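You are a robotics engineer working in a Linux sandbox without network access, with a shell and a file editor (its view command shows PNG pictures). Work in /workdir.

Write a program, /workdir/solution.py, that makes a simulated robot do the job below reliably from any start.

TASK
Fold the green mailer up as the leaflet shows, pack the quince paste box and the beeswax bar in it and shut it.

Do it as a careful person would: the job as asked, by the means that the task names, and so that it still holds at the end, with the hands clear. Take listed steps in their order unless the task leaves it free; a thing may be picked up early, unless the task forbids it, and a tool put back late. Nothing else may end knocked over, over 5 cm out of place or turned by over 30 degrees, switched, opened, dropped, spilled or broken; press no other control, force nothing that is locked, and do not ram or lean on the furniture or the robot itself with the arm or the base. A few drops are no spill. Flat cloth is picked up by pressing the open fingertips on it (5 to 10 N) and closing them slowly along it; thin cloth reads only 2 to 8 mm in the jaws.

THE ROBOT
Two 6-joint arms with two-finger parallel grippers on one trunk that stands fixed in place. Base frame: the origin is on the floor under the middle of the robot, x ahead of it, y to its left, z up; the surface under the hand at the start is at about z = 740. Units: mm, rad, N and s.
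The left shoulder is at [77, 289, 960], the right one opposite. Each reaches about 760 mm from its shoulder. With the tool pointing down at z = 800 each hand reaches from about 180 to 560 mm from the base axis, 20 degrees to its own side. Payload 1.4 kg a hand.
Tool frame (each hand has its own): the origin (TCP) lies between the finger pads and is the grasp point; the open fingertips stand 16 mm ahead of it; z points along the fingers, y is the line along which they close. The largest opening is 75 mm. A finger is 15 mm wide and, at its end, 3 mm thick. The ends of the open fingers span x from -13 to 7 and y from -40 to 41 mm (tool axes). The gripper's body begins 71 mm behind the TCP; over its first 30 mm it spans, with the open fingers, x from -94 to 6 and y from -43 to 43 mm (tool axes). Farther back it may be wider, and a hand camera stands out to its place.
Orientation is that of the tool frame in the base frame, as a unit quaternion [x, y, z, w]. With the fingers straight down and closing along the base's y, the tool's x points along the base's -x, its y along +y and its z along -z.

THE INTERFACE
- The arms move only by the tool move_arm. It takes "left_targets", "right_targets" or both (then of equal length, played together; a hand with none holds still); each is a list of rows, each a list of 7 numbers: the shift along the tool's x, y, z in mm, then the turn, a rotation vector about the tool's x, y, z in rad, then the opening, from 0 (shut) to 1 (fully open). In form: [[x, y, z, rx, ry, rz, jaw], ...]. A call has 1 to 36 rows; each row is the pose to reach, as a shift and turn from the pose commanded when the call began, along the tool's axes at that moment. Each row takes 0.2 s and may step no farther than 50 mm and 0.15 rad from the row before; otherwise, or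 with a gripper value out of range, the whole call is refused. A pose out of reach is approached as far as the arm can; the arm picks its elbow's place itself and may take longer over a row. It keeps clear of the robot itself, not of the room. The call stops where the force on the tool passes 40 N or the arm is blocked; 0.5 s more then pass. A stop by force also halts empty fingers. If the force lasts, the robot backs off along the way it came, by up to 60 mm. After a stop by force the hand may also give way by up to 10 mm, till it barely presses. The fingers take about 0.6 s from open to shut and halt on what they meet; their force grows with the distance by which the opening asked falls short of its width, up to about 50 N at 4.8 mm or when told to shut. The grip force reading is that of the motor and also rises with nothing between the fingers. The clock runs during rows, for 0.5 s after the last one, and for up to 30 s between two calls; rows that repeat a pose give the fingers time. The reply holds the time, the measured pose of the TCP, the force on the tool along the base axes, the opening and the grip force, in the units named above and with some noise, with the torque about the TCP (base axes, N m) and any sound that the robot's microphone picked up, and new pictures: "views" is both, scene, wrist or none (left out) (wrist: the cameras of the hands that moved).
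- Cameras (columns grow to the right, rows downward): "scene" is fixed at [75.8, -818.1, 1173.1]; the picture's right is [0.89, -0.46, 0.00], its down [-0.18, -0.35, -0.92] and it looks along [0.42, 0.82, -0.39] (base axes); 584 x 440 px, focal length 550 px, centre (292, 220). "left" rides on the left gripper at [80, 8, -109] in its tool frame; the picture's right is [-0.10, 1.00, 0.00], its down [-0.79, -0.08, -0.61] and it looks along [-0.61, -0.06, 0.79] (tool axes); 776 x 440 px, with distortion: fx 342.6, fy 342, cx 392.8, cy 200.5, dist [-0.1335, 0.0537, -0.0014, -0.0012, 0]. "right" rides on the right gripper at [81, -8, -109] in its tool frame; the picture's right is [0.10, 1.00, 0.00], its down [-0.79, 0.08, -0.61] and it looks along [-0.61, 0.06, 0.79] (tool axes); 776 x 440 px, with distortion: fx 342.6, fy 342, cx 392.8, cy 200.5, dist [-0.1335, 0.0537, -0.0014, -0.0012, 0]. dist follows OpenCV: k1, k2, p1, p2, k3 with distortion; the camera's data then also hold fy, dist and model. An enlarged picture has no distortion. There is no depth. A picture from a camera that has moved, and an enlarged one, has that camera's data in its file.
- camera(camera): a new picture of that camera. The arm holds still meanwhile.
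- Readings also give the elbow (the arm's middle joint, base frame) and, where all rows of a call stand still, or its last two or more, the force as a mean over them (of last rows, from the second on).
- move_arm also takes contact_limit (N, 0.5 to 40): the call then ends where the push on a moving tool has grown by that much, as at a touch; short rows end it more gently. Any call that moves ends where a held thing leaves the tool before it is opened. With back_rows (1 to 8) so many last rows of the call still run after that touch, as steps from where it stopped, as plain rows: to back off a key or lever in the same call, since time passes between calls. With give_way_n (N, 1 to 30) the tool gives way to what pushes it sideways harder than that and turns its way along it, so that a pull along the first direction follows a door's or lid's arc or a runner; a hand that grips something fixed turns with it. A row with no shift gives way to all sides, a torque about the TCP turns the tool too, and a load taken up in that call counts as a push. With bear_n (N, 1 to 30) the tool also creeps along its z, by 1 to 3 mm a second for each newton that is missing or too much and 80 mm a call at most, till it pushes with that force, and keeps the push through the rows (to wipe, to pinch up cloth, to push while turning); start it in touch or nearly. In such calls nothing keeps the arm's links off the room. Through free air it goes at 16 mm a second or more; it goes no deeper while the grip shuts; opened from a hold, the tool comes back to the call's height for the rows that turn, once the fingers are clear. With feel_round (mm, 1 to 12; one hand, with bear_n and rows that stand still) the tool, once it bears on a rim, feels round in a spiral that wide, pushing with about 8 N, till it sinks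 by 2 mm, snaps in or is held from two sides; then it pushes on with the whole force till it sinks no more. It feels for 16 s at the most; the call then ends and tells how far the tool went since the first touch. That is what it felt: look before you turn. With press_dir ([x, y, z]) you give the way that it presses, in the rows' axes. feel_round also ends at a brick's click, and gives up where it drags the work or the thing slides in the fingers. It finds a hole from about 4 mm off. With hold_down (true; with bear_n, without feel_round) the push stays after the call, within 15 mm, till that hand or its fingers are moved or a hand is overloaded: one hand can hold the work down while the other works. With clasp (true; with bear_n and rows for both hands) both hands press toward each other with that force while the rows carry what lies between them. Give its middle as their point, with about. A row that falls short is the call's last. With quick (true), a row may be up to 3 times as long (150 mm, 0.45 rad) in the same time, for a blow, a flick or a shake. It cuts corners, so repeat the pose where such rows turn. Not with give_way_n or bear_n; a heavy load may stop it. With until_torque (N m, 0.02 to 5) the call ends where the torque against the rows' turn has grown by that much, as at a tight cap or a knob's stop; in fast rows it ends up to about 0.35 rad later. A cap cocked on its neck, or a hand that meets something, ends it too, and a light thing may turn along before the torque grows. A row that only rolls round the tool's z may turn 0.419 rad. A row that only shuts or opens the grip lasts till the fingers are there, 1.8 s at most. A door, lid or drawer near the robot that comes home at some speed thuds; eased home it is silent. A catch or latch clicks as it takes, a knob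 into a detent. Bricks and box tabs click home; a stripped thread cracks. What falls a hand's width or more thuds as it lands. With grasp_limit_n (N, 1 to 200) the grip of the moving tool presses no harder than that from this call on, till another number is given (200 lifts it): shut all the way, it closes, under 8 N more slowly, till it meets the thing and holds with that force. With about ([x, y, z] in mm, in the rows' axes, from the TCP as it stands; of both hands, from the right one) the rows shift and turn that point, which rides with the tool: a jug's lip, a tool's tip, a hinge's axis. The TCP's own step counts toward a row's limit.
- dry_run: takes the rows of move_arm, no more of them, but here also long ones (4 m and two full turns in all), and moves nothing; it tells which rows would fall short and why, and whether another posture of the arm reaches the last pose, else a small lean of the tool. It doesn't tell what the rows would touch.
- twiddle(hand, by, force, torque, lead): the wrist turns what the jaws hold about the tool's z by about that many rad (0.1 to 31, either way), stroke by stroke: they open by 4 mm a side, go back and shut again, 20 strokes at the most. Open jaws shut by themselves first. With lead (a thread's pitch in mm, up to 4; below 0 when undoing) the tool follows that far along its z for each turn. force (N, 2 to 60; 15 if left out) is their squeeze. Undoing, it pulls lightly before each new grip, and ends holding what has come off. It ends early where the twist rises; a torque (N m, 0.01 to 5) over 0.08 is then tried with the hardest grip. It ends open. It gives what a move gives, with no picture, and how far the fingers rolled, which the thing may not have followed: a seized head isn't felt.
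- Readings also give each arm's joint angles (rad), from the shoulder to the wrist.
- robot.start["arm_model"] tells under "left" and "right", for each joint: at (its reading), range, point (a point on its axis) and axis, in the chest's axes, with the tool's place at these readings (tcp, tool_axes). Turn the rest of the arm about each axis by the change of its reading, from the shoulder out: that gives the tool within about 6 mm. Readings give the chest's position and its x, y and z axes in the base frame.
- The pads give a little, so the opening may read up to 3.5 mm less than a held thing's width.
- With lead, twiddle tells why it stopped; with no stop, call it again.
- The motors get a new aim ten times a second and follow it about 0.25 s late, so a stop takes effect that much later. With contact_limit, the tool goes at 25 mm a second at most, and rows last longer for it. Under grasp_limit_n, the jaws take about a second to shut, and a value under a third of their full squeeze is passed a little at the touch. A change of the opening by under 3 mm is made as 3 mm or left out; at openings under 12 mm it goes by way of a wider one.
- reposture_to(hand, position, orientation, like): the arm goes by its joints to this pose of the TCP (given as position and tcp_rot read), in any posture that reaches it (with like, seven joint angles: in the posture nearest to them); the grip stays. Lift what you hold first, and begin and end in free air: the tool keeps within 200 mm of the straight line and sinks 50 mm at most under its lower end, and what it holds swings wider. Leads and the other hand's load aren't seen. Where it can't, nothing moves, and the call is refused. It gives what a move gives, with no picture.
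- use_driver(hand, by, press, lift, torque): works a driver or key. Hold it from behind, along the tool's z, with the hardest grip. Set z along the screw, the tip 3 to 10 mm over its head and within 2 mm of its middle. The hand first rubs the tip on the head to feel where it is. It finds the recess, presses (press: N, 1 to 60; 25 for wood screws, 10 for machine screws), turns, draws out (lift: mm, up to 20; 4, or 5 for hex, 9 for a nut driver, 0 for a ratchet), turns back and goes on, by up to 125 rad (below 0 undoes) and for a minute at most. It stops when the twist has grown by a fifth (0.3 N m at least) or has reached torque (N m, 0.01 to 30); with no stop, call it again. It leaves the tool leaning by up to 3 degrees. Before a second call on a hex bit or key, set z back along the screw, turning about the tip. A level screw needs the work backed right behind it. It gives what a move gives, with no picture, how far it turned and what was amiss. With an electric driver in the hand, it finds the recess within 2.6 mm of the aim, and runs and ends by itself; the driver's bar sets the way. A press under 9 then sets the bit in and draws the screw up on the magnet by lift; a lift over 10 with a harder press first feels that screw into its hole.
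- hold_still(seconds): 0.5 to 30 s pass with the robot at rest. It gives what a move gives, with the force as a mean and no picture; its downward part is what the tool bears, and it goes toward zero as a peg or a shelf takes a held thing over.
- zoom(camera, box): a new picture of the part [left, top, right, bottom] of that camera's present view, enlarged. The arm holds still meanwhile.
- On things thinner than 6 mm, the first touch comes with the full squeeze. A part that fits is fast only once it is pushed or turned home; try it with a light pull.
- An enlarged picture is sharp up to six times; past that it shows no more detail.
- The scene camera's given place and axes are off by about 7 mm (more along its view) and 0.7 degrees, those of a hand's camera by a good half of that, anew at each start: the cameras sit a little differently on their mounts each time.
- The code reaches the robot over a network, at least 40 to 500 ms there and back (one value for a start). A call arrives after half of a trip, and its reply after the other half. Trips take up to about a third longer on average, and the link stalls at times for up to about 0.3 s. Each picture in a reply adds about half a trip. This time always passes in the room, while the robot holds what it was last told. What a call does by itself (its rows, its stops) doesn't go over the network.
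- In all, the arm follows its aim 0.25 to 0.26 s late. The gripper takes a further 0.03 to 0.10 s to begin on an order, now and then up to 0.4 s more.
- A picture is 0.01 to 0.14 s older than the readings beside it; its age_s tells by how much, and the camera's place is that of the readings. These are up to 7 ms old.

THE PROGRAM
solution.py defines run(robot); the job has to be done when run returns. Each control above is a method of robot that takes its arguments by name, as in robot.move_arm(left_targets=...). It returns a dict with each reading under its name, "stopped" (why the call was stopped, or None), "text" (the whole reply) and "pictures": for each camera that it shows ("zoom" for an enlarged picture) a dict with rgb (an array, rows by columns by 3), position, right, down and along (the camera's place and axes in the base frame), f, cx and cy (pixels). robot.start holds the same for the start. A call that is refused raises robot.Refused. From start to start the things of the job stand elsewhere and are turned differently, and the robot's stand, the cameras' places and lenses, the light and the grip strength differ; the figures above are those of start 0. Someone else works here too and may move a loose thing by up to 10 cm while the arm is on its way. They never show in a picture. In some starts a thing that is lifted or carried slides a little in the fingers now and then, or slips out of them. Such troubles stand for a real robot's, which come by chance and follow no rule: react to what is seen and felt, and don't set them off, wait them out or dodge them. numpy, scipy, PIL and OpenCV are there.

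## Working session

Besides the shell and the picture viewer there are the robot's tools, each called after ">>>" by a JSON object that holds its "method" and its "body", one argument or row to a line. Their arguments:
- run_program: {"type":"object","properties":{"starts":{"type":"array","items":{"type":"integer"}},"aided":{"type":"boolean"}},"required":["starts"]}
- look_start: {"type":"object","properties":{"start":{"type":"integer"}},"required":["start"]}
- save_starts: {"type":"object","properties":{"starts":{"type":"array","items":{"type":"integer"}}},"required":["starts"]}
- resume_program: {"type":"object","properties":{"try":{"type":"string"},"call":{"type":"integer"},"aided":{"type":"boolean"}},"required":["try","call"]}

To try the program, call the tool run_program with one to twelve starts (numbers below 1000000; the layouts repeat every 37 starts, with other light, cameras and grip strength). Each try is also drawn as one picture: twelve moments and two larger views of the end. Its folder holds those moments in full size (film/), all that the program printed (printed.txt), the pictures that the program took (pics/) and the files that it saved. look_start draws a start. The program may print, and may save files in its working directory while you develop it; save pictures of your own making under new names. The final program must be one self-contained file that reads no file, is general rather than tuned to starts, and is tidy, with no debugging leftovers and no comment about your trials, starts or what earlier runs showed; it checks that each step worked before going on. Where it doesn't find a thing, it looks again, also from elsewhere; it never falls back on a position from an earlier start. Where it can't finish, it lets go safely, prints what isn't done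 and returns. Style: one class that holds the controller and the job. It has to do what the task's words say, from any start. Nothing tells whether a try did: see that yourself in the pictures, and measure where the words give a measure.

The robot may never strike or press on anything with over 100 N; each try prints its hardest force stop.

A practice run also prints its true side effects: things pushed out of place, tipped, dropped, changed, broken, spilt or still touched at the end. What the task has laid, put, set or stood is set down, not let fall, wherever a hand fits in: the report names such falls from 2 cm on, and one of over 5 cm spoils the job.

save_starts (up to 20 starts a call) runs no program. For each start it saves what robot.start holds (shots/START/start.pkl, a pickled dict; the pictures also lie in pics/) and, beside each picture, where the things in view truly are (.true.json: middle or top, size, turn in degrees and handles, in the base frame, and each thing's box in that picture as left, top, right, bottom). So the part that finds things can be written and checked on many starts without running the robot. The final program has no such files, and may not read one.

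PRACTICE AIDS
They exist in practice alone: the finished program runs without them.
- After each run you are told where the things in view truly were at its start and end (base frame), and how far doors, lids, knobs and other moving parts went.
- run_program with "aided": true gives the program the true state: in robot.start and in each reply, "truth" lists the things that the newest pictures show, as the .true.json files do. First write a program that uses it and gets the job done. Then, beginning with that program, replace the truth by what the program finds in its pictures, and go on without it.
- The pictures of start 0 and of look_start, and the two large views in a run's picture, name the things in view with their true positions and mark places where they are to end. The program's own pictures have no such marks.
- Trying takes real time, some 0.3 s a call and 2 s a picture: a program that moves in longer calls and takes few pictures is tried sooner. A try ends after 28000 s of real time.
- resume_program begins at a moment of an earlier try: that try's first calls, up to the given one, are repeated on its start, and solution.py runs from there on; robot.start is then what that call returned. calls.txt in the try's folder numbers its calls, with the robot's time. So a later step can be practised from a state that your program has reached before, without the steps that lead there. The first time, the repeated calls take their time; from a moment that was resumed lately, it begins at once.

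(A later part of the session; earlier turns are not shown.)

>>> {"method": "run_program", "body": {
  "starts": [2],
  "aided": true
}}

```text
start 2: the program ran to its end; ended at 482 s after 354 calls; force stops 3, the hardest at 40 N; side effects: none; picture: runs/063_start2/film.png
truly, at the start (base frame, mm): green mailer middle [373.0, -18.0, 741.0], turned -157.0 degrees; quince paste box middle [354.0, 252.0, 749.0], turned -157.0 degrees; green mailer inside top [374.0, -22.0, 743.0], turned -157.0 degrees; beeswax bar middle [339.0, -413.0, 749.0], turned -126.0 degrees; green mailer front wall middle [337.0, 66.0, 741.0], turned to 0.0 degrees (shut 90.0, open 0.0); green mailer left front ear middle [449.0, 113.0, 741.0], turned to -0.0 degrees (shut 90.0, open 0.0); green mailer right front ear middle [226.0, 18.0, 741.0], turned to -0.0 degrees (shut 90.0, open 0.0); green mailer right back ear middle [296.0, -148.0, 741.0], turned to 0.0 degrees (shut 90.0, open 0.0); green mailer left outer wall middle [493.0, 34.0, 741.0], turned to -0.0 degrees (shut 90.0, open 0.0); green mailer right outer wall middle [252.0, -69.0, 741.0], turned to -0.0 degrees (shut 90.0, open 0.0); green mailer right lid wing middle [342.0, -229.0, 741.0], turned to 0.0 degrees (shut 90.0, open 0.0); green mailer right wall top middle [219.0, -83.0, 741.0], turned to -0.0 degrees (shut 90.0, open 0.0); green mailer left wall top middle [526.0, 48.0, 741.0], turned to 0.0 degrees (shut 90.0, open 0.0); green mailer back wall middle [409.0, -102.0, 741.0], turned to -0.0 degrees (shut 90.0, open 0.0); green mailer right inner wall middle [187.0, -97.0, 741.0], turned to -0.0 degrees (shut 90.0, open 0.0); green mailer lid middle [444.0, -185.0, 741.0], turned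 to -0.0 degrees (shut 90.0, open 0.0)
truly, at the end (base frame, mm): green mailer middle [421.0, -45.0, 741.0], turned -88.0 degrees; quince paste box middle [467.0, 454.0, 749.0], turned 179.0 degrees; green mailer inside top [425.0, -45.0, 743.0], turned -88.0 degrees; beeswax bar middle [464.0, -460.0, 749.0], turned -180.0 degrees; green mailer right front ear middle [392.0, -141.0, 772.0], turned to 89.0 degrees (shut 90.0, open 0.0); green mailer front wall middle [363.0, -47.0, 774.0], turned to 92.0 degrees (shut 90.0, open 0.0); green mailer right back ear middle [462.0, -139.0, 777.0], turned to 89.4 degrees (shut 90.0, open 0.0); green mailer right outer wall middle [425.0, -176.0, 742.0], turned to 0.6 degrees (shut 90.0, open 0.0); green mailer left inner wall middle [415.0, 157.0, 742.0], turned to -0.2 degrees (shut 90.0, open 0.0); green mailer left wall top middle [416.0, 122.0, 742.0], turned to -0.2 degrees (shut 90.0, open 0.0); green mailer left lid wing middle [504.0, 68.0, 861.0], turned to -1.3 degrees (shut 90.0, open 0.0); green mailer left front ear middle [387.0, 49.0, 772.0], turned to 90.0 degrees (shut 90.0, open 0.0); green mailer left outer wall middle [417.0, 86.0, 742.0], turned to 0.3 degrees (shut 90.0, open 0.0); green mailer left back ear middle [457.0, 52.0, 777.0], turned to 87.9 degrees (shut 90.0, open 0.0); green mailer right wall top middle [426.0, -212.0, 742.0], turned to -0.0 degrees (shut 90.0, open 0.0); green mailer back wall middle [486.0, -43.0, 774.0], turned to 79.8 degrees (shut 90.0, open 0.0)
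truly, parts that move: green mailer front wall turns from 90 (shut) to 0 (open) degrees: 0 at the start, 0 to 160.5 on the way, 92 at the end; green mailer left front ear turns from 90 (shut) to 0 (open) degrees: -0 at the start, -71.6 to 163.2 on the way, 90 at the end; green mailer right front ear turns from 90 (shut) to 0 (open) degrees: -0 at the start, -71.6 to 160.1 on the way, 89 at the end; green mailer right back ear turns from 90 (shut) to 0 (open) degrees: 0 at the start, -35.9 to 158.9 on the way, 89.4 at the end; green mailer left outer wall turns from 90 (shut) to 0 (open) degrees: -0 at the start, -0 to 0.6 on the way, 0.3 at the end; green mailer right outer wall turns from 90 (shut) to 0 (open) degrees: -0 at the start, -0 to 1.2 on the way, 0.6 at the end; green mailer right lid wing turns from 90 (shut) to 0 (open) degrees: 0 at the start, 0 to 0.3 on the way, 0.2 at the end; green mailer right wall top turns from 90 (shut) to 0 (open) degrees: -0 at the start, -0.2 to -0 on the way, -0 at the end
```

```bash
cd /workdir; cut -c1-230 runs/063_start2/log.txt | grep -v "^    at" 
```

```text
  !! 1.5 ['left hand out of reach, approached as far as the arm can: row 4 (row 4: joint 4 at its end (1 is at the shoulder); short by 8.0 mm and 0.052 rad)', 'right hand out of reach, approached as far as the arm can: row 4 (row 
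mount left [-0.9  3.7 -3.2 -0.1 -0.1 -0.2] 0.8225806451612904
mount right [ 1.3 -1.4 -5.1  0.   0.1  0. ] 0.8629032258064516
arms [ 368.1  -20.2 -160. ] [ 362.3  -15.8 -156.1] {'left': array([-0.1,  0.7, -0.4,  2.9, -2.5, -1. , -0.1, -0.7,  1.6,  0. ,  4.5]), 'right': array([ 1.1,  0.7, -0.1,  0.7,  1.5, -0.8,  0.4, -1.3, -1.4, -0.2,  4. ])} 0.889793702
gauge (np.float64(0.8766109005127873), array([-10.9,  -3.5,  -1. ])) t 14.8
take quince paste box left 0.29 [340.8 255.8 740. ] 25.175310134887695 [ 0.2  0.1 -1. ]
  seen (5.079357147216797, array([343.4, 256.7, 740. ]), 24.911046981811523)
   truth [ 339.2  253.9 -156.1]
  grip 47.8 [343.2 256.4 744.9]
  set left tip [-276.1 -399.9    6.8] lag [-0.7  2.1 -0.7] F [-0.1 -0.1  0.5] open 47.8
take beeswax bar right 0.29 [ 334.4 -409.9  740. ] 54.72356414794922 [ 0.1  0.1 -1. ]
  seen (2.192768096923828, array([ 332.4, -412.7,  740. ]), 53.940269470214844)
   truth [ 334.4 -411.3 -125.1]
  grip 41.6 [ 331.1 -414.3  745.2]
  set right tip [ 95.8 442.3   6.3] lag [ 0.2  2.5 -0.7] F [0.1 0.1 0.7] open 41.6
  !! 54.8 ['left hand out of reach, approached as far as the arm can: row 11 (row 11: joint 4 at its end (1 is at the shoulder); short by 12.0 mm and 0.017 rad)']
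locate [ 361.4  -16.2 -156. ] 0.8407871198568873 559
   truth [ 362.3  -15.8 -156.1]
pick {'left': array([-105., -100.,    3.]), 'right': array([-105.,  185.,    3.])} -26.0 260.4124707185192
  dragged left tip [-188.6  -25.9   10.3] lag [-10.6   7.7  -1.9] F [ 2.6 -2.1 20.2] open 0.0
  dragged right tip [-42.8 206.6   4.5] lag [37.3 -0.7 -2.5] F [-6.3 -0.9  8.8] open 0.0
  !! 67.8 ['left hand out of reach, approached as far as the arm can: row 7 (row 7: joint 4 at its end (1 is at the shoulder); short by 30.0 mm and 0.07 rad)']
locate [ 376.8   -4.3 -175.6] 0.933572710951526 557
   truth [ 377.1   -4.6 -176.1]
  hold right tip [30.6 26.7  5.2] lag [-3.5 -1.2 -7. ] F [ 4.2 12.5 29.2] open 0.0
  nipped left tip [  29.7 -116.3    2.3] lag [-1.7 58.3 -5.9] F [ -3.2 -18.2   7.1] open 61.4
  up left tip [  29.8 -109.1   33.2] lag [-1.8 54.1 -1.7] F [ 1.2 -9.8 -3. ] open 60.5
# pried t 90.0 box [389.0, -6.0, 741.0] -177.0 0 {'fw': 6}
# front rest t 91.9 box [389.0, -6.0, 741.0] -177.0 0 {'fw': 6}
  under left tip [  28.8 -115.2    3.6] lag [-0.8 20.2 -1.3] F [ -2.  -13.7   9.6] open 38.6
# front t 112.5 box [389.0, -5.0, 741.0] -177.0 0 {'fw': 146, 'lfe': -26, 'rfe': -26}
  creased left tip [ 28.8 -12.8  22.1] lag [-13.6   3.8  -4.3] F [ -0.4 -10.7  10.5] open 0.0
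# front creased t 115.5 box [389.0, -5.0, 741.0] -177.0 0 {'fw': 159, 'lfe': -71, 'rfe': -71}
# front held t 117.3 box [396.0, -17.0, 741.0] -179.0 0 {'fw': 155, 'lfe': -56, 'rfe': -56}
  nipped right tip [ 29.2 290.3   2.6] lag [ -0.1 -35.3  -4.6] F [ 2.1 10.2  6.7] open 60.7
  up right tip [ 26.6 229.1 139.5] lag [  2.5 -16.1  -3.6] F [-1.2  4.7 -0.2] open 60.0
# pried t 133.3 box [399.0, -9.0, 741.0] -179.0 0 {'fw': 158, 'lfe': -65, 'rfe': -65, 'row': 1, 'bw': 5, 'l': 41, 'tf': 7}
# back rest t 135.3 box [399.0, -11.0, 741.0] -179.0 0 {'fw': 158, 'lfe': -64, 'rfe': -64, 'row': 1, 'l': 11}
  !! 149.7 ['stopped in row 2 (right hand): the force on the tool passed its limit at 40 N (the readings are from after the stop); the commanded pose is now the measured one']
# back t 158.6 box [401.0, 0.0, 741.0] -177.0 0 {'fw': 160, 'lfe': -71, 'rfe': -71, 'rbe': -5, 'bw': 139, 'l': -25, 'tf': -2, 'lbe': -5}
  creased right tip [30.7  9.9 26.7] lag [ -8.4 -13.6  -5.2] F [ 2.5 17.9 18.2] open 0.0
# back rest t 179.6 box [402.0, -4.0, 741.0] -178.0 0 {'fw': 158, 'lfe': -67, 'rfe': -67, 'rbe': -17, 'bw': 88, 'l': -5, 'tf': -1, 'lbe': -17}
# both t 181.8 box [400.0, -6.0, 741.0] -178.0 0 {'fw': 96, 'lfe': -40, 'rfe': -40, 'rbe': -17, 'bw': 87, 'l': -5, 'tf': -1, 'lbe': -17}
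  pinch 2.1
# pinched t 195.3 box [400.0, -6.0, 742.0] -178.0 0 {'fw': 90, 'lfe': -40, 'rfe': -40, 'rbe': -17, 'bw': 86, 'l': -5, 'tf': -1, 'lbe': -17}
# turned t 206.0 box [410.0, -4.0, 741.0] -91.0 0 {'fw': 90, 'lfe': -40, 'rfe': -40, 'rbe': -17, 'bw': 84, 'l': -5, 'tf': -1, 'lbe': -17}
  hold left tip [-52.9 -16.    3.2] lag [ 1.4  3.3 -6. ] F [-5.4 -7.2 24.9] open 0.0
# ear rest t 234.4 box [411.0, -4.0, 741.0] -91.0 0 {'fw': 90, 'lfe': -40, 'rfe': -40, 'rbe': 90, 'bw': 77, 'l': -5, 'tf': -1, 'lbe': -17}
# ear rest t 251.0 box [411.0, -5.0, 741.0] -91.0 0 {'fw': 82, 'lfe': -40, 'rfe': 90, 'rbe': 90, 'bw': 77, 'l': -5, 'tf': -1, 'lbe': -17}
  hold right tip [ 53.4 -14.5   5.9] lag [-1.9  1.7 -5.9] F [ 4.3 -5.1 24.6] open 0.0
# ear rest t 279.9 box [411.0, -4.0, 741.0] -91.0 0 {'fw': 82, 'lfe': -40, 'rfe': 90, 'rbe': 90, 'bw': 77, 'l': -5, 'tf': -1, 'lbe': 89}
  !! 284.3 ['stopped in row 13 (left hand): the force on the tool passed its limit at 40 N (the readings are from after the stop); the commanded pose is now the measured one']
  !! 285.6 ['stopped in row 2 (left hand): the force on the tool passed its limit at 40 N (the readings are from after the stop); the commanded pose is now the measured one']
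# ear rest t 297.0 box [412.0, -17.0, 741.0] -89.0 0 {'fw': 84, 'lfe': 90, 'rfe': 89, 'rbe': 90, 'bw': 76, 'l': -5, 'tf': -1, 'lbe': 89}
  ear pinched left tip [-96.5 -34.3  43. ] lag [ 3.3 -2.4 -0.1] F [2.8 1.1 3.8] open 3.2
  swung left tip [-99.  -26.5  36. ] lag [ 5.7  9.8 -1.7] F [-0.6 -5.8 10.8] open 3.2
# square rest t 310.9 box [414.0, -15.0, 741.0] -90.0 0 {'fw': 92, 'lfe': 88, 'rfe': 89, 'rbe': 90, 'bw': 77, 'l': -5, 'tf': -1, 'lbe': 89}
  ear pinched left tip [-100.    37.9   40.7] lag [ 4.5 -1.3 -0.4] F [-0.6 -3.   0.5] open 2.8
  swung left tip [-98.9  26.   32.9] lag [ 3.4 -9.4 -2.1] F [-3.6 -5.7 10.6] open 3.0
# square rest t 324.2 box [416.0, -13.0, 741.0] -89.0 0 {'fw': 92, 'lfe': 88, 'rfe': 89, 'rbe': 90, 'bw': 89, 'l': -5, 'tf': -1, 'llw': -2, 'lbe': 87}
  nipped left tip [-217.8  -16.4    1.2] lag [23.8  2.4 -3.1] F [-8.  -0.7  7.7] open 60.5
  up left tip [-170.9  -15.1   78.8] lag [ 2.9  1.1 -0.7] F [-1.1 -0.2 -1.5] open 60.0
# pried t 337.5 box [417.0, -34.0, 741.0] -88.0 0 {'fw': 92, 'lfe': 88, 'rfe': 89, 'rbe': 90, 'bw': 86, 'l': -5, 'tf': -1, 'llw': -2, 'lbe': 87}
# side rest t 339.0 box [417.0, -34.0, 741.0] -88.0 0 {'fw': 92, 'lfe': 88, 'rfe': 89, 'rbe': 90, 'bw': 86, 'l': -5, 'tf': -1, 'llw': -2, 'lbe': 87}
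  under left tip [-222.4  -14.1    2.3] lag [12.4 -0.5  0.1] F [-13.3   1.9   7.6] open 0.0
  iron left tip [-84.5 -12.9  60.9] lag [-1.5 -3.1 -2.9] F [-0.7 -0.5  6. ] open 0.0
  iron left tip [-81.5  -4.5  50.6] lag [ -4.5 -11.5  -6.9] F [-0.7  2.7 14.2] open 0.0
# iron t 360.4 box [418.0, -46.0, 741.0] -88.0 0 {'fw': 92, 'lfe': 89, 'rfe': 89, 'rbe': 90, 'bw': 80, 'l': -5, 'tf': -1, 'llw': -1, 'lbe': 87}
# swing t 368.7 box [417.0, -46.0, 741.0] -88.0 0 {'fw': 92, 'lfe': 89, 'rfe': 89, 'rbe': 90, 'bw': 80, 'l': -5, 'tf': -1, 'llw': -1, 'lbe': 87}
  hold right tip [ 53.5 -13.6   6.5] lag [ 0.2  0.5 -4.5] F [ 4.  -5.3 19.4] open 0.0
# sprung t 384.9 box [417.0, -47.0, 741.0] -87.0 0 {'fw': 92, 'lfe': 85, 'rfe': 89, 'rbe': 89, 'bw': 80, 'l': -5, 'tf': -1, 'llw': -1, 'lbe': 84}
# roll t 396.4 box [418.0, -46.0, 741.0] -87.0 0 {'fw': 91, 'lfe': 90, 'rfe': 89, 'rbe': 89, 'bw': 80, 'l': -5, 'tf': -1, 'llw': -1, 'lbe': 84}
  pinched left tip [-93.4  -8.4  23.3] lag [-3.6 -1.6 -1.3] F [-3.2  2.5  3.4] open 3.5
# pinched t 398.8 box [418.0, -46.0, 743.0] -87.0 1 {'fw': 92, 'lfe': 90, 'rfe': 89, 'rbe': 89, 'row': 1, 'bw': 80, 'l': -5, 'tf': -1, 'llw': -1, 'lbe': 84}
# free t 403.8 box [418.0, -46.0, 741.0] -88.0 0 {'fw': 91, 'lfe': 90, 'rfe': 89, 'rbe': 89, 'row': 1, 'bw': 80, 'l': -5, 'tf': -1, 'llw': -1, 'lbe': 84}
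  iron left tip [-86.2 -11.6  63.1] lag [ 1.2  1.6 -1.1] F [-0.9 -1.8  3.2] open 0.0
  iron left tip [-82.1  -8.1  57.8] lag [-2.9 -1.9 -3.7] F [-4.4 -1.2  9.4] open 0.0
  iron left tip [-77.2  -7.7  56. ] lag [-7.8 -2.3 -6.7] F [-3.5 -0.3 15.6] open 0.0
# side done t 416.3 box [418.0, -46.0, 741.0] -88.0 0 {'fw': 92, 'lfe': 90, 'rfe': 89, 'rbe': 89, 'row': 1, 'bw': 80, 'l': -5, 'tf': -1, 'llw': -1, 'lbe': 84}
# roll t 427.3 box [418.0, -46.0, 741.0] -87.0 0 {'fw': 92, 'lfe': 90, 'rfe': 89, 'rbe': 89, 'row': 1, 'bw': 80, 'l': -5, 'tf': -1, 'llw': -1, 'lbe': 84}
  pinched left tip [-93.3  -7.4  22.7] lag [-3.7 -2.6 -0.7] F [-4.3 -1.5  3. ] open 3.9
# pinched t 429.7 box [419.0, -46.0, 742.0] -88.0 1 {'fw': 92, 'lfe': 91, 'rfe': 89, 'rbe': 89, 'row': 1, 'bw': 80, 'l': -5, 'tf': -1, 'llw': -1, 'lbe': 90}
# free t 434.8 box [420.0, -46.0, 741.0] -88.0 0 {'fw': 92, 'lfe': 90, 'rfe': 89, 'rbe': 89, 'row': 1, 'bw': 80, 'l': -5, 'tf': -1, 'llw': -1, 'lbe': 89}
  iron left tip [-84.5 -11.3  64. ] lag [-0.5  1.3 -1.3] F [-1.  -1.5  2.5] open 0.0
  iron left tip [-80.7  -8.2  57.3] lag [-4.3 -1.8 -3.8] F [-2.4 -1.4  9.6] open 0.0
  iron left tip [-76.3  -8.4  56. ] lag [-8.7 -1.6 -6.7] F [-5.3 -0.9 18.2] open 0.0
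# side done t 447.4 box [420.0, -46.0, 741.0] -88.0 0 {'fw': 92, 'lfe': 90, 'rfe': 89, 'rbe': 89, 'row': 1, 'bw': 80, 'l': -5, 'tf': -1, 'llw': -1, 'lbe': 89}
# roll t 459.0 box [420.0, -45.0, 741.0] -88.0 0 {'fw': 92, 'lfe': 90, 'rfe': 89, 'rbe': 89, 'row': 1, 'bw': 80, 'l': -5, 'tf': -1, 'llw': -1, 'lbe': 89}
  pinched left tip [-94.3  -7.2  23.1] lag [-2.7 -2.8 -1.1] F [-6.  -2.7  3.9] open 3.9
# pinched t 461.4 box [421.0, -45.0, 743.0] -88.0 1 {'fw': 92, 'lfe': 90, 'rfe': 89, 'rbe': 89, 'row': 1, 'bw': 80, 'l': -5, 'tf': -1, 'llw': -1, 'lbe': 88}
# free t 466.3 box [421.0, -45.0, 741.0] -88.0 0 {'fw': 91, 'lfe': 89, 'rfe': 89, 'rbe': 89, 'row': 1, 'bw': 80, 'l': -5, 'tf': -1, 'llw': -1, 'lbe': 88}
  iron left tip [-84.1 -10.5  63.1] lag [-0.9  0.5 -1.2] F [-1.4 -1.1  2.2] open 0.0
  iron left tip [-80.6  -8.1  57. ] lag [-4.4 -1.9 -3.7] F [-4.4 -0.7 10.8] open 0.0
  iron left tip [-76.4  -8.3  55.9] lag [-8.6 -1.7 -6.7] F [-4.1 -1.9 17.9] open 0.0
# side done t 478.9 box [421.0, -45.0, 741.0] -88.0 0 {'fw': 92, 'lfe': 90, 'rfe': 89, 'rbe': 89, 'row': 1, 'bw': 80, 'l': -5, 'tf': -1, 'llw': -1, 'lbe': 88}
```

```bash
cd /workdir && ls && wc -l dev/*.py && cat solution.py && cat dev/core.py
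```

```text
dev
pics
runs
shots
solution.py
start0
    35 dev/cal1.py
    29 dev/cal2.py
    49 dev/cal3.py
    24 dev/cal4.py
    43 dev/cal5.py
    75 dev/cal6.py
    16 dev/cal7.py
    56 dev/cal8.py
    21 dev/clear.py
   255 dev/core.py
    21 dev/d_ears.py
    10 dev/d_lid.py
    11 dev/d_side.py
     9 dev/d_sq.py
    10 dev/d_sq2.py
    71 dev/dbg.py
    45 dev/hand.py
    26 dev/kin.py
   118 dev/lib.py
    11 dev/mont.py
    15 dev/probe_fit.py
    33 dev/probe_fit2.py
    14 dev/probe_fit3.py
    16 dev/probe_fit4.py
    11 dev/rect.py
   151 dev/s1.py
   106 dev/s2.py
    87 dev/s3.py
    72 dev/s4.py
   111 dev/s5.py
   120 dev/s5_061.py
   289 dev/see.py
    22 dev/t_cal.py
    19 dev/t_goods.py
    13 dev/t_goods2.py
    24 dev/top.py
  2038 total
import sys
sys.path.insert(0,'/workdir/dev')
from dbg import *
from s5 import *
class J(Dbg,S5): pass
def run(robot):
    j=J(robot)
    j.lay_out()
    j.fold_front(); j.fold_back()
    if min(j.ang('back wall'),j.ang('front wall'))<70: return
    j.turn_to_face()
    w,h=j.fold_ears()
    j.fold_side(-1,w,h)
    if j.clicks<1: return
    j.fold_side(1,*j.steady(1,26))
    if j.clicks<3: return
    j.rest(*HANDS); j.look('tray',update=True)
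    j.pack('quince paste box',-1); j.rest('left')
    j.pack('beeswax bar',1)
    j.fold_wings(); j.crease_tuck(); j.shut()
    j.look('final',update=True)
import numpy as np
import cv2
from scipy.spatial.transform import Rotation

HANDS = ("left", "right")
SIDE = {"left": 1, "right": -1}
X, Y, Z = np.eye(3)
TABLE = 740.0
CARD = 3.0
OPEN = 75.0
STIFF = 4.0
SAG = np.array([0, 2.0, 2.6, 8.6, 8.6, 0]) / 1000
FLAW_SPREAD = np.array([1, 1.5, 2, 2.5, 2.5, 2.5, 0.6, 0.6, 4, 4, 4])
MOUNT_SPREAD = np.array([3.5, 3.5, 3.5, 0.35, 0.35, 0.35])


def unit(v):
    v = np.asarray(v, float)
    return v / np.linalg.norm(v)


def spin(axis, degrees):
    return Rotation.from_rotvec(np.radians(degrees) * np.asarray(axis, float)).as_matrix()


def sin(degrees):
    return np.sin(np.radians(degrees))


def cos(degrees):
    return np.cos(np.radians(degrees))


def tan(degrees):
    return np.tan(np.radians(degrees))


def wrap(degrees):
    return (degrees + 180) % 360 - 180


def frame(z, x):
    z = unit(z)
    x = unit(np.asarray(x, float) - z * (np.asarray(x, float) @ z))
    return np.column_stack([x, np.cross(z, x), z])


HALF = [(0, -124), (95, -124), (125, -119.5), (149.5, -106), (149.5, -60), (164, -60), (164, -56), (232, -53.5), (232, 53.5), (164, 56),
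        (164, 60), (149.5, 60), (149.5, 106), (125, 119.5), (87, 125), (109, 134), (128.5, 150.5), (142, 174.5), (142, 212.5),
        (87, 231.5), (87, 238.5), (82.5, 238.5), (82.5, 279), (77, 291.5), (64.5, 297), (0, 297)]
OUTLINE = np.array(HALF + [(-u, v) for u, v in HALF[-2:0:-1]], float)


def both_sides(half):
    return half + [(-u, v) for u, v in half[::-1]]


def net():
    """The mailer's panels: name -> (parent, point on the hinge, way out from the hinge, corners), all as they lie flat."""
    panels = {"base": (None, None, None, both_sides([(98.2, -59), (98.2, 59)])),
              "front": ("base", (0, -59), -Y, both_sides([(95, -59), (95, -124)])),
              "back": ("base", (0, 59), Y, both_sides([(95, 59), (95, 124)])),
              "lid": ("back", (0, 124), Y, both_sides([(87, 124), (87, 238.5)])),
              "tuck": ("lid", (0, 238.5), Y, both_sides([(82.5, 238.5), (82.5, 279), (77, 291.5), (64.5, 297)]))}
    ear = [(95, 62), (149.5, 62), (149.5, 106), (125, 119.5), (95, 122)]
    for s in (1, -1):
        for name, parent, corners in (
                ("front ear", "front", [(u, -v) for u, v in ear]), ("back ear", "back", ear),
                ("wing", "lid", [(87, 125), (109, 134), (128.5, 150.5), (142, 174.5), (142, 212.5), (87, 231.5)]),
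                ("outer", "base", [(98.2, -60), (163.3, -60), (163.3, 60), (98.2, 60)]),
                ("rim", ("outer", s), [(163.3, -56), (170.2, -56), (170.2, 56), (163.3, 56)]),
                ("inner", ("rim", s), [(170.2, -55), (232, -53.5), (232, 53.5), (170.2, 55)])):
            panels[name, s] = (parent, (s * corners[0][0], 0), s * X, [(s * u, v) for u, v in corners])
    return panels


NET = net()


def folded(angles):
    """Each panel's (rotation, offset) in the mailer's frame for these crease angles; a bare name sets both sides."""
    frames = {"base": (np.eye(3), np.zeros(3))}
    for name, (parent, hinge, way, _) in list(NET.items())[1:]:
        turn = spin(np.cross(way, Z), angles.get(name, angles.get(name[0], 0)))
        hinge = np.array([*hinge, CARD / 2])
        rotation, offset = frames[parent]
        frames[name] = (rotation @ turn, offset + rotation @ (hinge - turn @ hinge))
    return frames


def linkage(hand, position, rotation):
    """The arm at this tool pose: a point on each joint's axis, the axes, and how far (rad) it stays from its limits."""
    z = rotation[:, 2]
    foot = np.array([60, 300 * SIDE[hand], 960.0])
    wrist = position - 166.7 * z - 43.8 * rotation[:, 0]
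    out = unit((wrist - foot) * (1, 1, 0))
    across = np.array([-out[1], out[0], 0])
    pitch = np.arctan2(z @ out, z[2]) % (2 * np.pi)
    link = out * np.sin(pitch) + Z * np.cos(pitch)
    axis = out * np.cos(pitch) - Z * np.sin(pitch)
    yaw = np.arctan2(z @ across, link @ z)
    roll = np.arctan2(-axis @ rotation[:, 1], axis @ rotation[:, 0])
    shoulder, knuckle = foot + 20 * out, wrist - 74 * link
    r, h = (knuckle - shoulder) @ out, (knuckle - shoulder)[2]
    stretch = (r * r + h * h - 264 ** 2 - 252.2 ** 2) / (2 * 264 * 252.2)
    bend = np.arccos(np.clip(stretch, -1, 1))
    lift = np.arctan2(r, h) - np.arctan2(252.2 * np.sin(bend), 264 + 252.2 * np.cos(bend))
    elbow = shoulder + 264 * (out * np.sin(lift) + Z * np.cos(lift))
    margin = min(bend - 0.2 - max(0, stretch - 1), 1.536 - abs(pitch - lift - bend - 0.24), 1.536 - abs(yaw), 2.059 - abs(roll))
    return np.array([foot, shoulder, elbow, knuckle, wrist, wrist]), np.array([Z, across, across, across, axis, z]), margin


def arm_error(hand, position, rotation, flaws):
    """The motion (turn, shift) from the tool's pose as read to its true pose.

    The flaws are six joint offsets and two tilts of the arm's foot (degrees), and the foot's shift; the joints also sag."""
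    points, axes, _ = linkage(hand, position, rotation)
    sag = SAG * (np.cross(points[4] + 45 * rotation[:, 2] - points, -Z) * axes).sum(1)
    turns = np.vstack([axes, X, Y]) * np.radians(flaws[:8] + np.r_[sag, 0, 0])[:, None]
    shift = np.cross(turns, position - points[[0, 1, 2, 3, 4, 5, 0, 0]]).sum(0) + flaws[8:]
    return Rotation.from_rotvec(turns.sum(0)).as_matrix(), shift


class Trouble(Exception):
    """A step that could not be done."""


class Core:
    def __init__(self, robot):
        self.robot = robot
        self.state = robot.start
        self.flaws = {h: np.zeros(len(FLAW_SPREAD)) for h in HANDS}
        self.mount = {h: np.zeros(len(MOUNT_SPREAD)) for h in HANDS}
        self.angles = {}
        self.parked = {}
        self.aim = {h: self.pose(h) for h in HANDS}
        self.jaw = {h: min(OPEN, self.state[h + "_opening"]) for h in HANDS}
        self.centre = None
        self.axes = None
        self.clicks = 0

    def reading(self, hand):
        return (np.array(self.state[hand + "_position"], float),
                Rotation.from_quat(self.state[hand + "_tcp_rot"]).as_matrix())

    def pose(self, hand):
        position, rotation = self.reading(hand)
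        turn, shift = arm_error(hand, position, rotation, self.flaws[hand])
        return position + shift, turn @ rotation

    def as_read(self, hand, position, rotation):
        read = position, rotation
        for _ in range(2):
            turn, shift = arm_error(hand, *read, self.flaws[hand])
            read = position - shift, turn.T @ rotation
        return read

    def spot(self, u, v, z=0.0):
        return self.centre + self.axes @ np.array([u, v, z], float)

    def local(self, point):
        return (np.asarray(point, float) - self.centre) @ self.axes

    @property
    def yaw(self):
        return np.degrees(np.arctan2(self.axes[1, 0], self.axes[0, 0]))

    def move(self, ways, step=40.0, turn=0.13, **options):
        """Play waypoints (position, rotation, opening in mm) of one or both hands; None keeps a value."""
        rows = {h: [] for h in ways}
        now = {h: (*self.aim[h], self.jaw[h]) for h in ways}
        for i in range(max(map(len, ways.values()))):
            goal = {}
            for h, way in ways.items():
                point = (*way[min(i, len(way) - 1)], None, None)
                goal[h] = tuple(now[h][k] if point[k] is None else point[k] for k in range(3))
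            twist = {h: Rotation.from_matrix(now[h][1].T @ goal[h][1]).as_rotvec() for h in ways}
            count = int(np.ceil(max(max(np.linalg.norm(goal[h][0] - now[h][0]) / step,
                                        np.linalg.norm(twist[h]) / turn, 1e-3) for h in ways)))
            for h in ways:
                for t in np.arange(1, count + 1) / count:
                    rows[h].append((now[h][0] + (goal[h][0] - now[h][0]) * t,
                                    now[h][1] @ Rotation.from_rotvec(twist[h] * t).as_matrix(), goal[h][2]))
            now = goal
        press = options.pop("press", None)
        for first in range(0, len(rows[h]), 36):
            for h in ways:
                p0, r0 = self.as_read(h, *self.aim[h])
                part = rows[h][first:first + 36]
                options[h + "_targets"] = [[*map(float, (p - p0) @ r0), *map(float, Rotation.from_matrix(r0.T @ r).as_rotvec()),
                                            float(np.clip(row[2] / OPEN, 0, 1))] for row in part for p, r in [self.as_read(h, *row[:2])]]
                self.aim[h], self.jaw[h] = part[-1][:2], part[-1][2]
                if press is not None:
                    options["press_dir"] = [float(a) for a in press @ r0]
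            self.state = self.robot.move_arm(views="none", **options)
            self.clicks += self.state["text"].count("click")
            self.note()
            if self.state["stopped"] or "out of reach" in self.state["text"]:
                for h in ways:
                    self.aim[h] = self.pose(h)
                return False
            for h in ways if press is not None else ():
                crept = (self.aim[h][0] - self.pose(h)[0])[2] + options["bear_n"] / STIFF
                self.aim[h] = (self.aim[h][0] - press * crept / press[2], self.aim[h][1])
        return True

    def note(self):
        pass

    def sync(self, *hands):
        for h in hands:
            self.aim[h] = self.pose(h)

    def shift(self, hand, by, **options):
        return self.move({hand: [(self.aim[hand][0] + by,)]}, **options)

    def stay(self, hands, rows, **options):
        return self.move({h: [(None,)] * rows for h in hands}, **options)

    @staticmethod
    def place(point, rotation, jaw=0.0, facing=None):
        """Waypoint that puts the shut fingertips, or the tip of the pad that faces that way, on the point."""
        offset = np.array([0.0, 0.0, 16.0])
        if facing is not None:
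            offset[1] = -np.sign(rotation[:, 1] @ facing) * jaw / 2
        return np.asarray(point, float) - rotation @ offset, rotation, jaw

    def tip(self, hand, facing=None, aimed=False):
        p, r = self.aim[hand] if aimed else self.pose(hand)
        return p - self.place(np.zeros(3), r, self.jaw[hand], facing)[0]

    @staticmethod
    def slack(hand, position, rotation):
        """How far (rad) the arm stays from its limits at this pose; below 0 where it cannot get there."""
        camera, body = position + rotation @ (87, 0, -119), position + rotation @ (-40, 0, -82)
        trunk = min(max(camera[0] - 195, camera[2] - 885), max(body[0] - 235, body[2] - 900)) / 100
        return min(linkage(hand, position, rotation)[2], trunk)

    def travel(self, goals, height):
        """Up to the height, across and down to each hand's waypoint."""
        ways = {}
        for h, (p, r, jaw) in goals.items():
            here = self.aim[h][0]
            ways[h] = [(np.r_[here[:2], max(here[2], height)],), (np.r_[p[:2], max(p[2], height)], r, jaw), (p,), (p,), (p,)]
        done = self.move(ways, step=46, turn=0.14)
        self.sync(*goals)
        return done

    def rest(self, *hands, height=880.0):
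        self.travel({h: (np.array([340, 330 * SIDE[h], 900.0]), frame(-Z + X * tan(10), -X), OPEN) for h in hands}, height)

    def unload(self, *hands, rise=50.0):
        """Take the sideways strain out of pressing hands, then lift them."""
        self.move({h: [(np.r_[self.pose(h)[0][:2], self.aim[h][0][2]],), (self.pose(h)[0] + Z * rise,)] for h in hands})
        self.sync(*hands)
```

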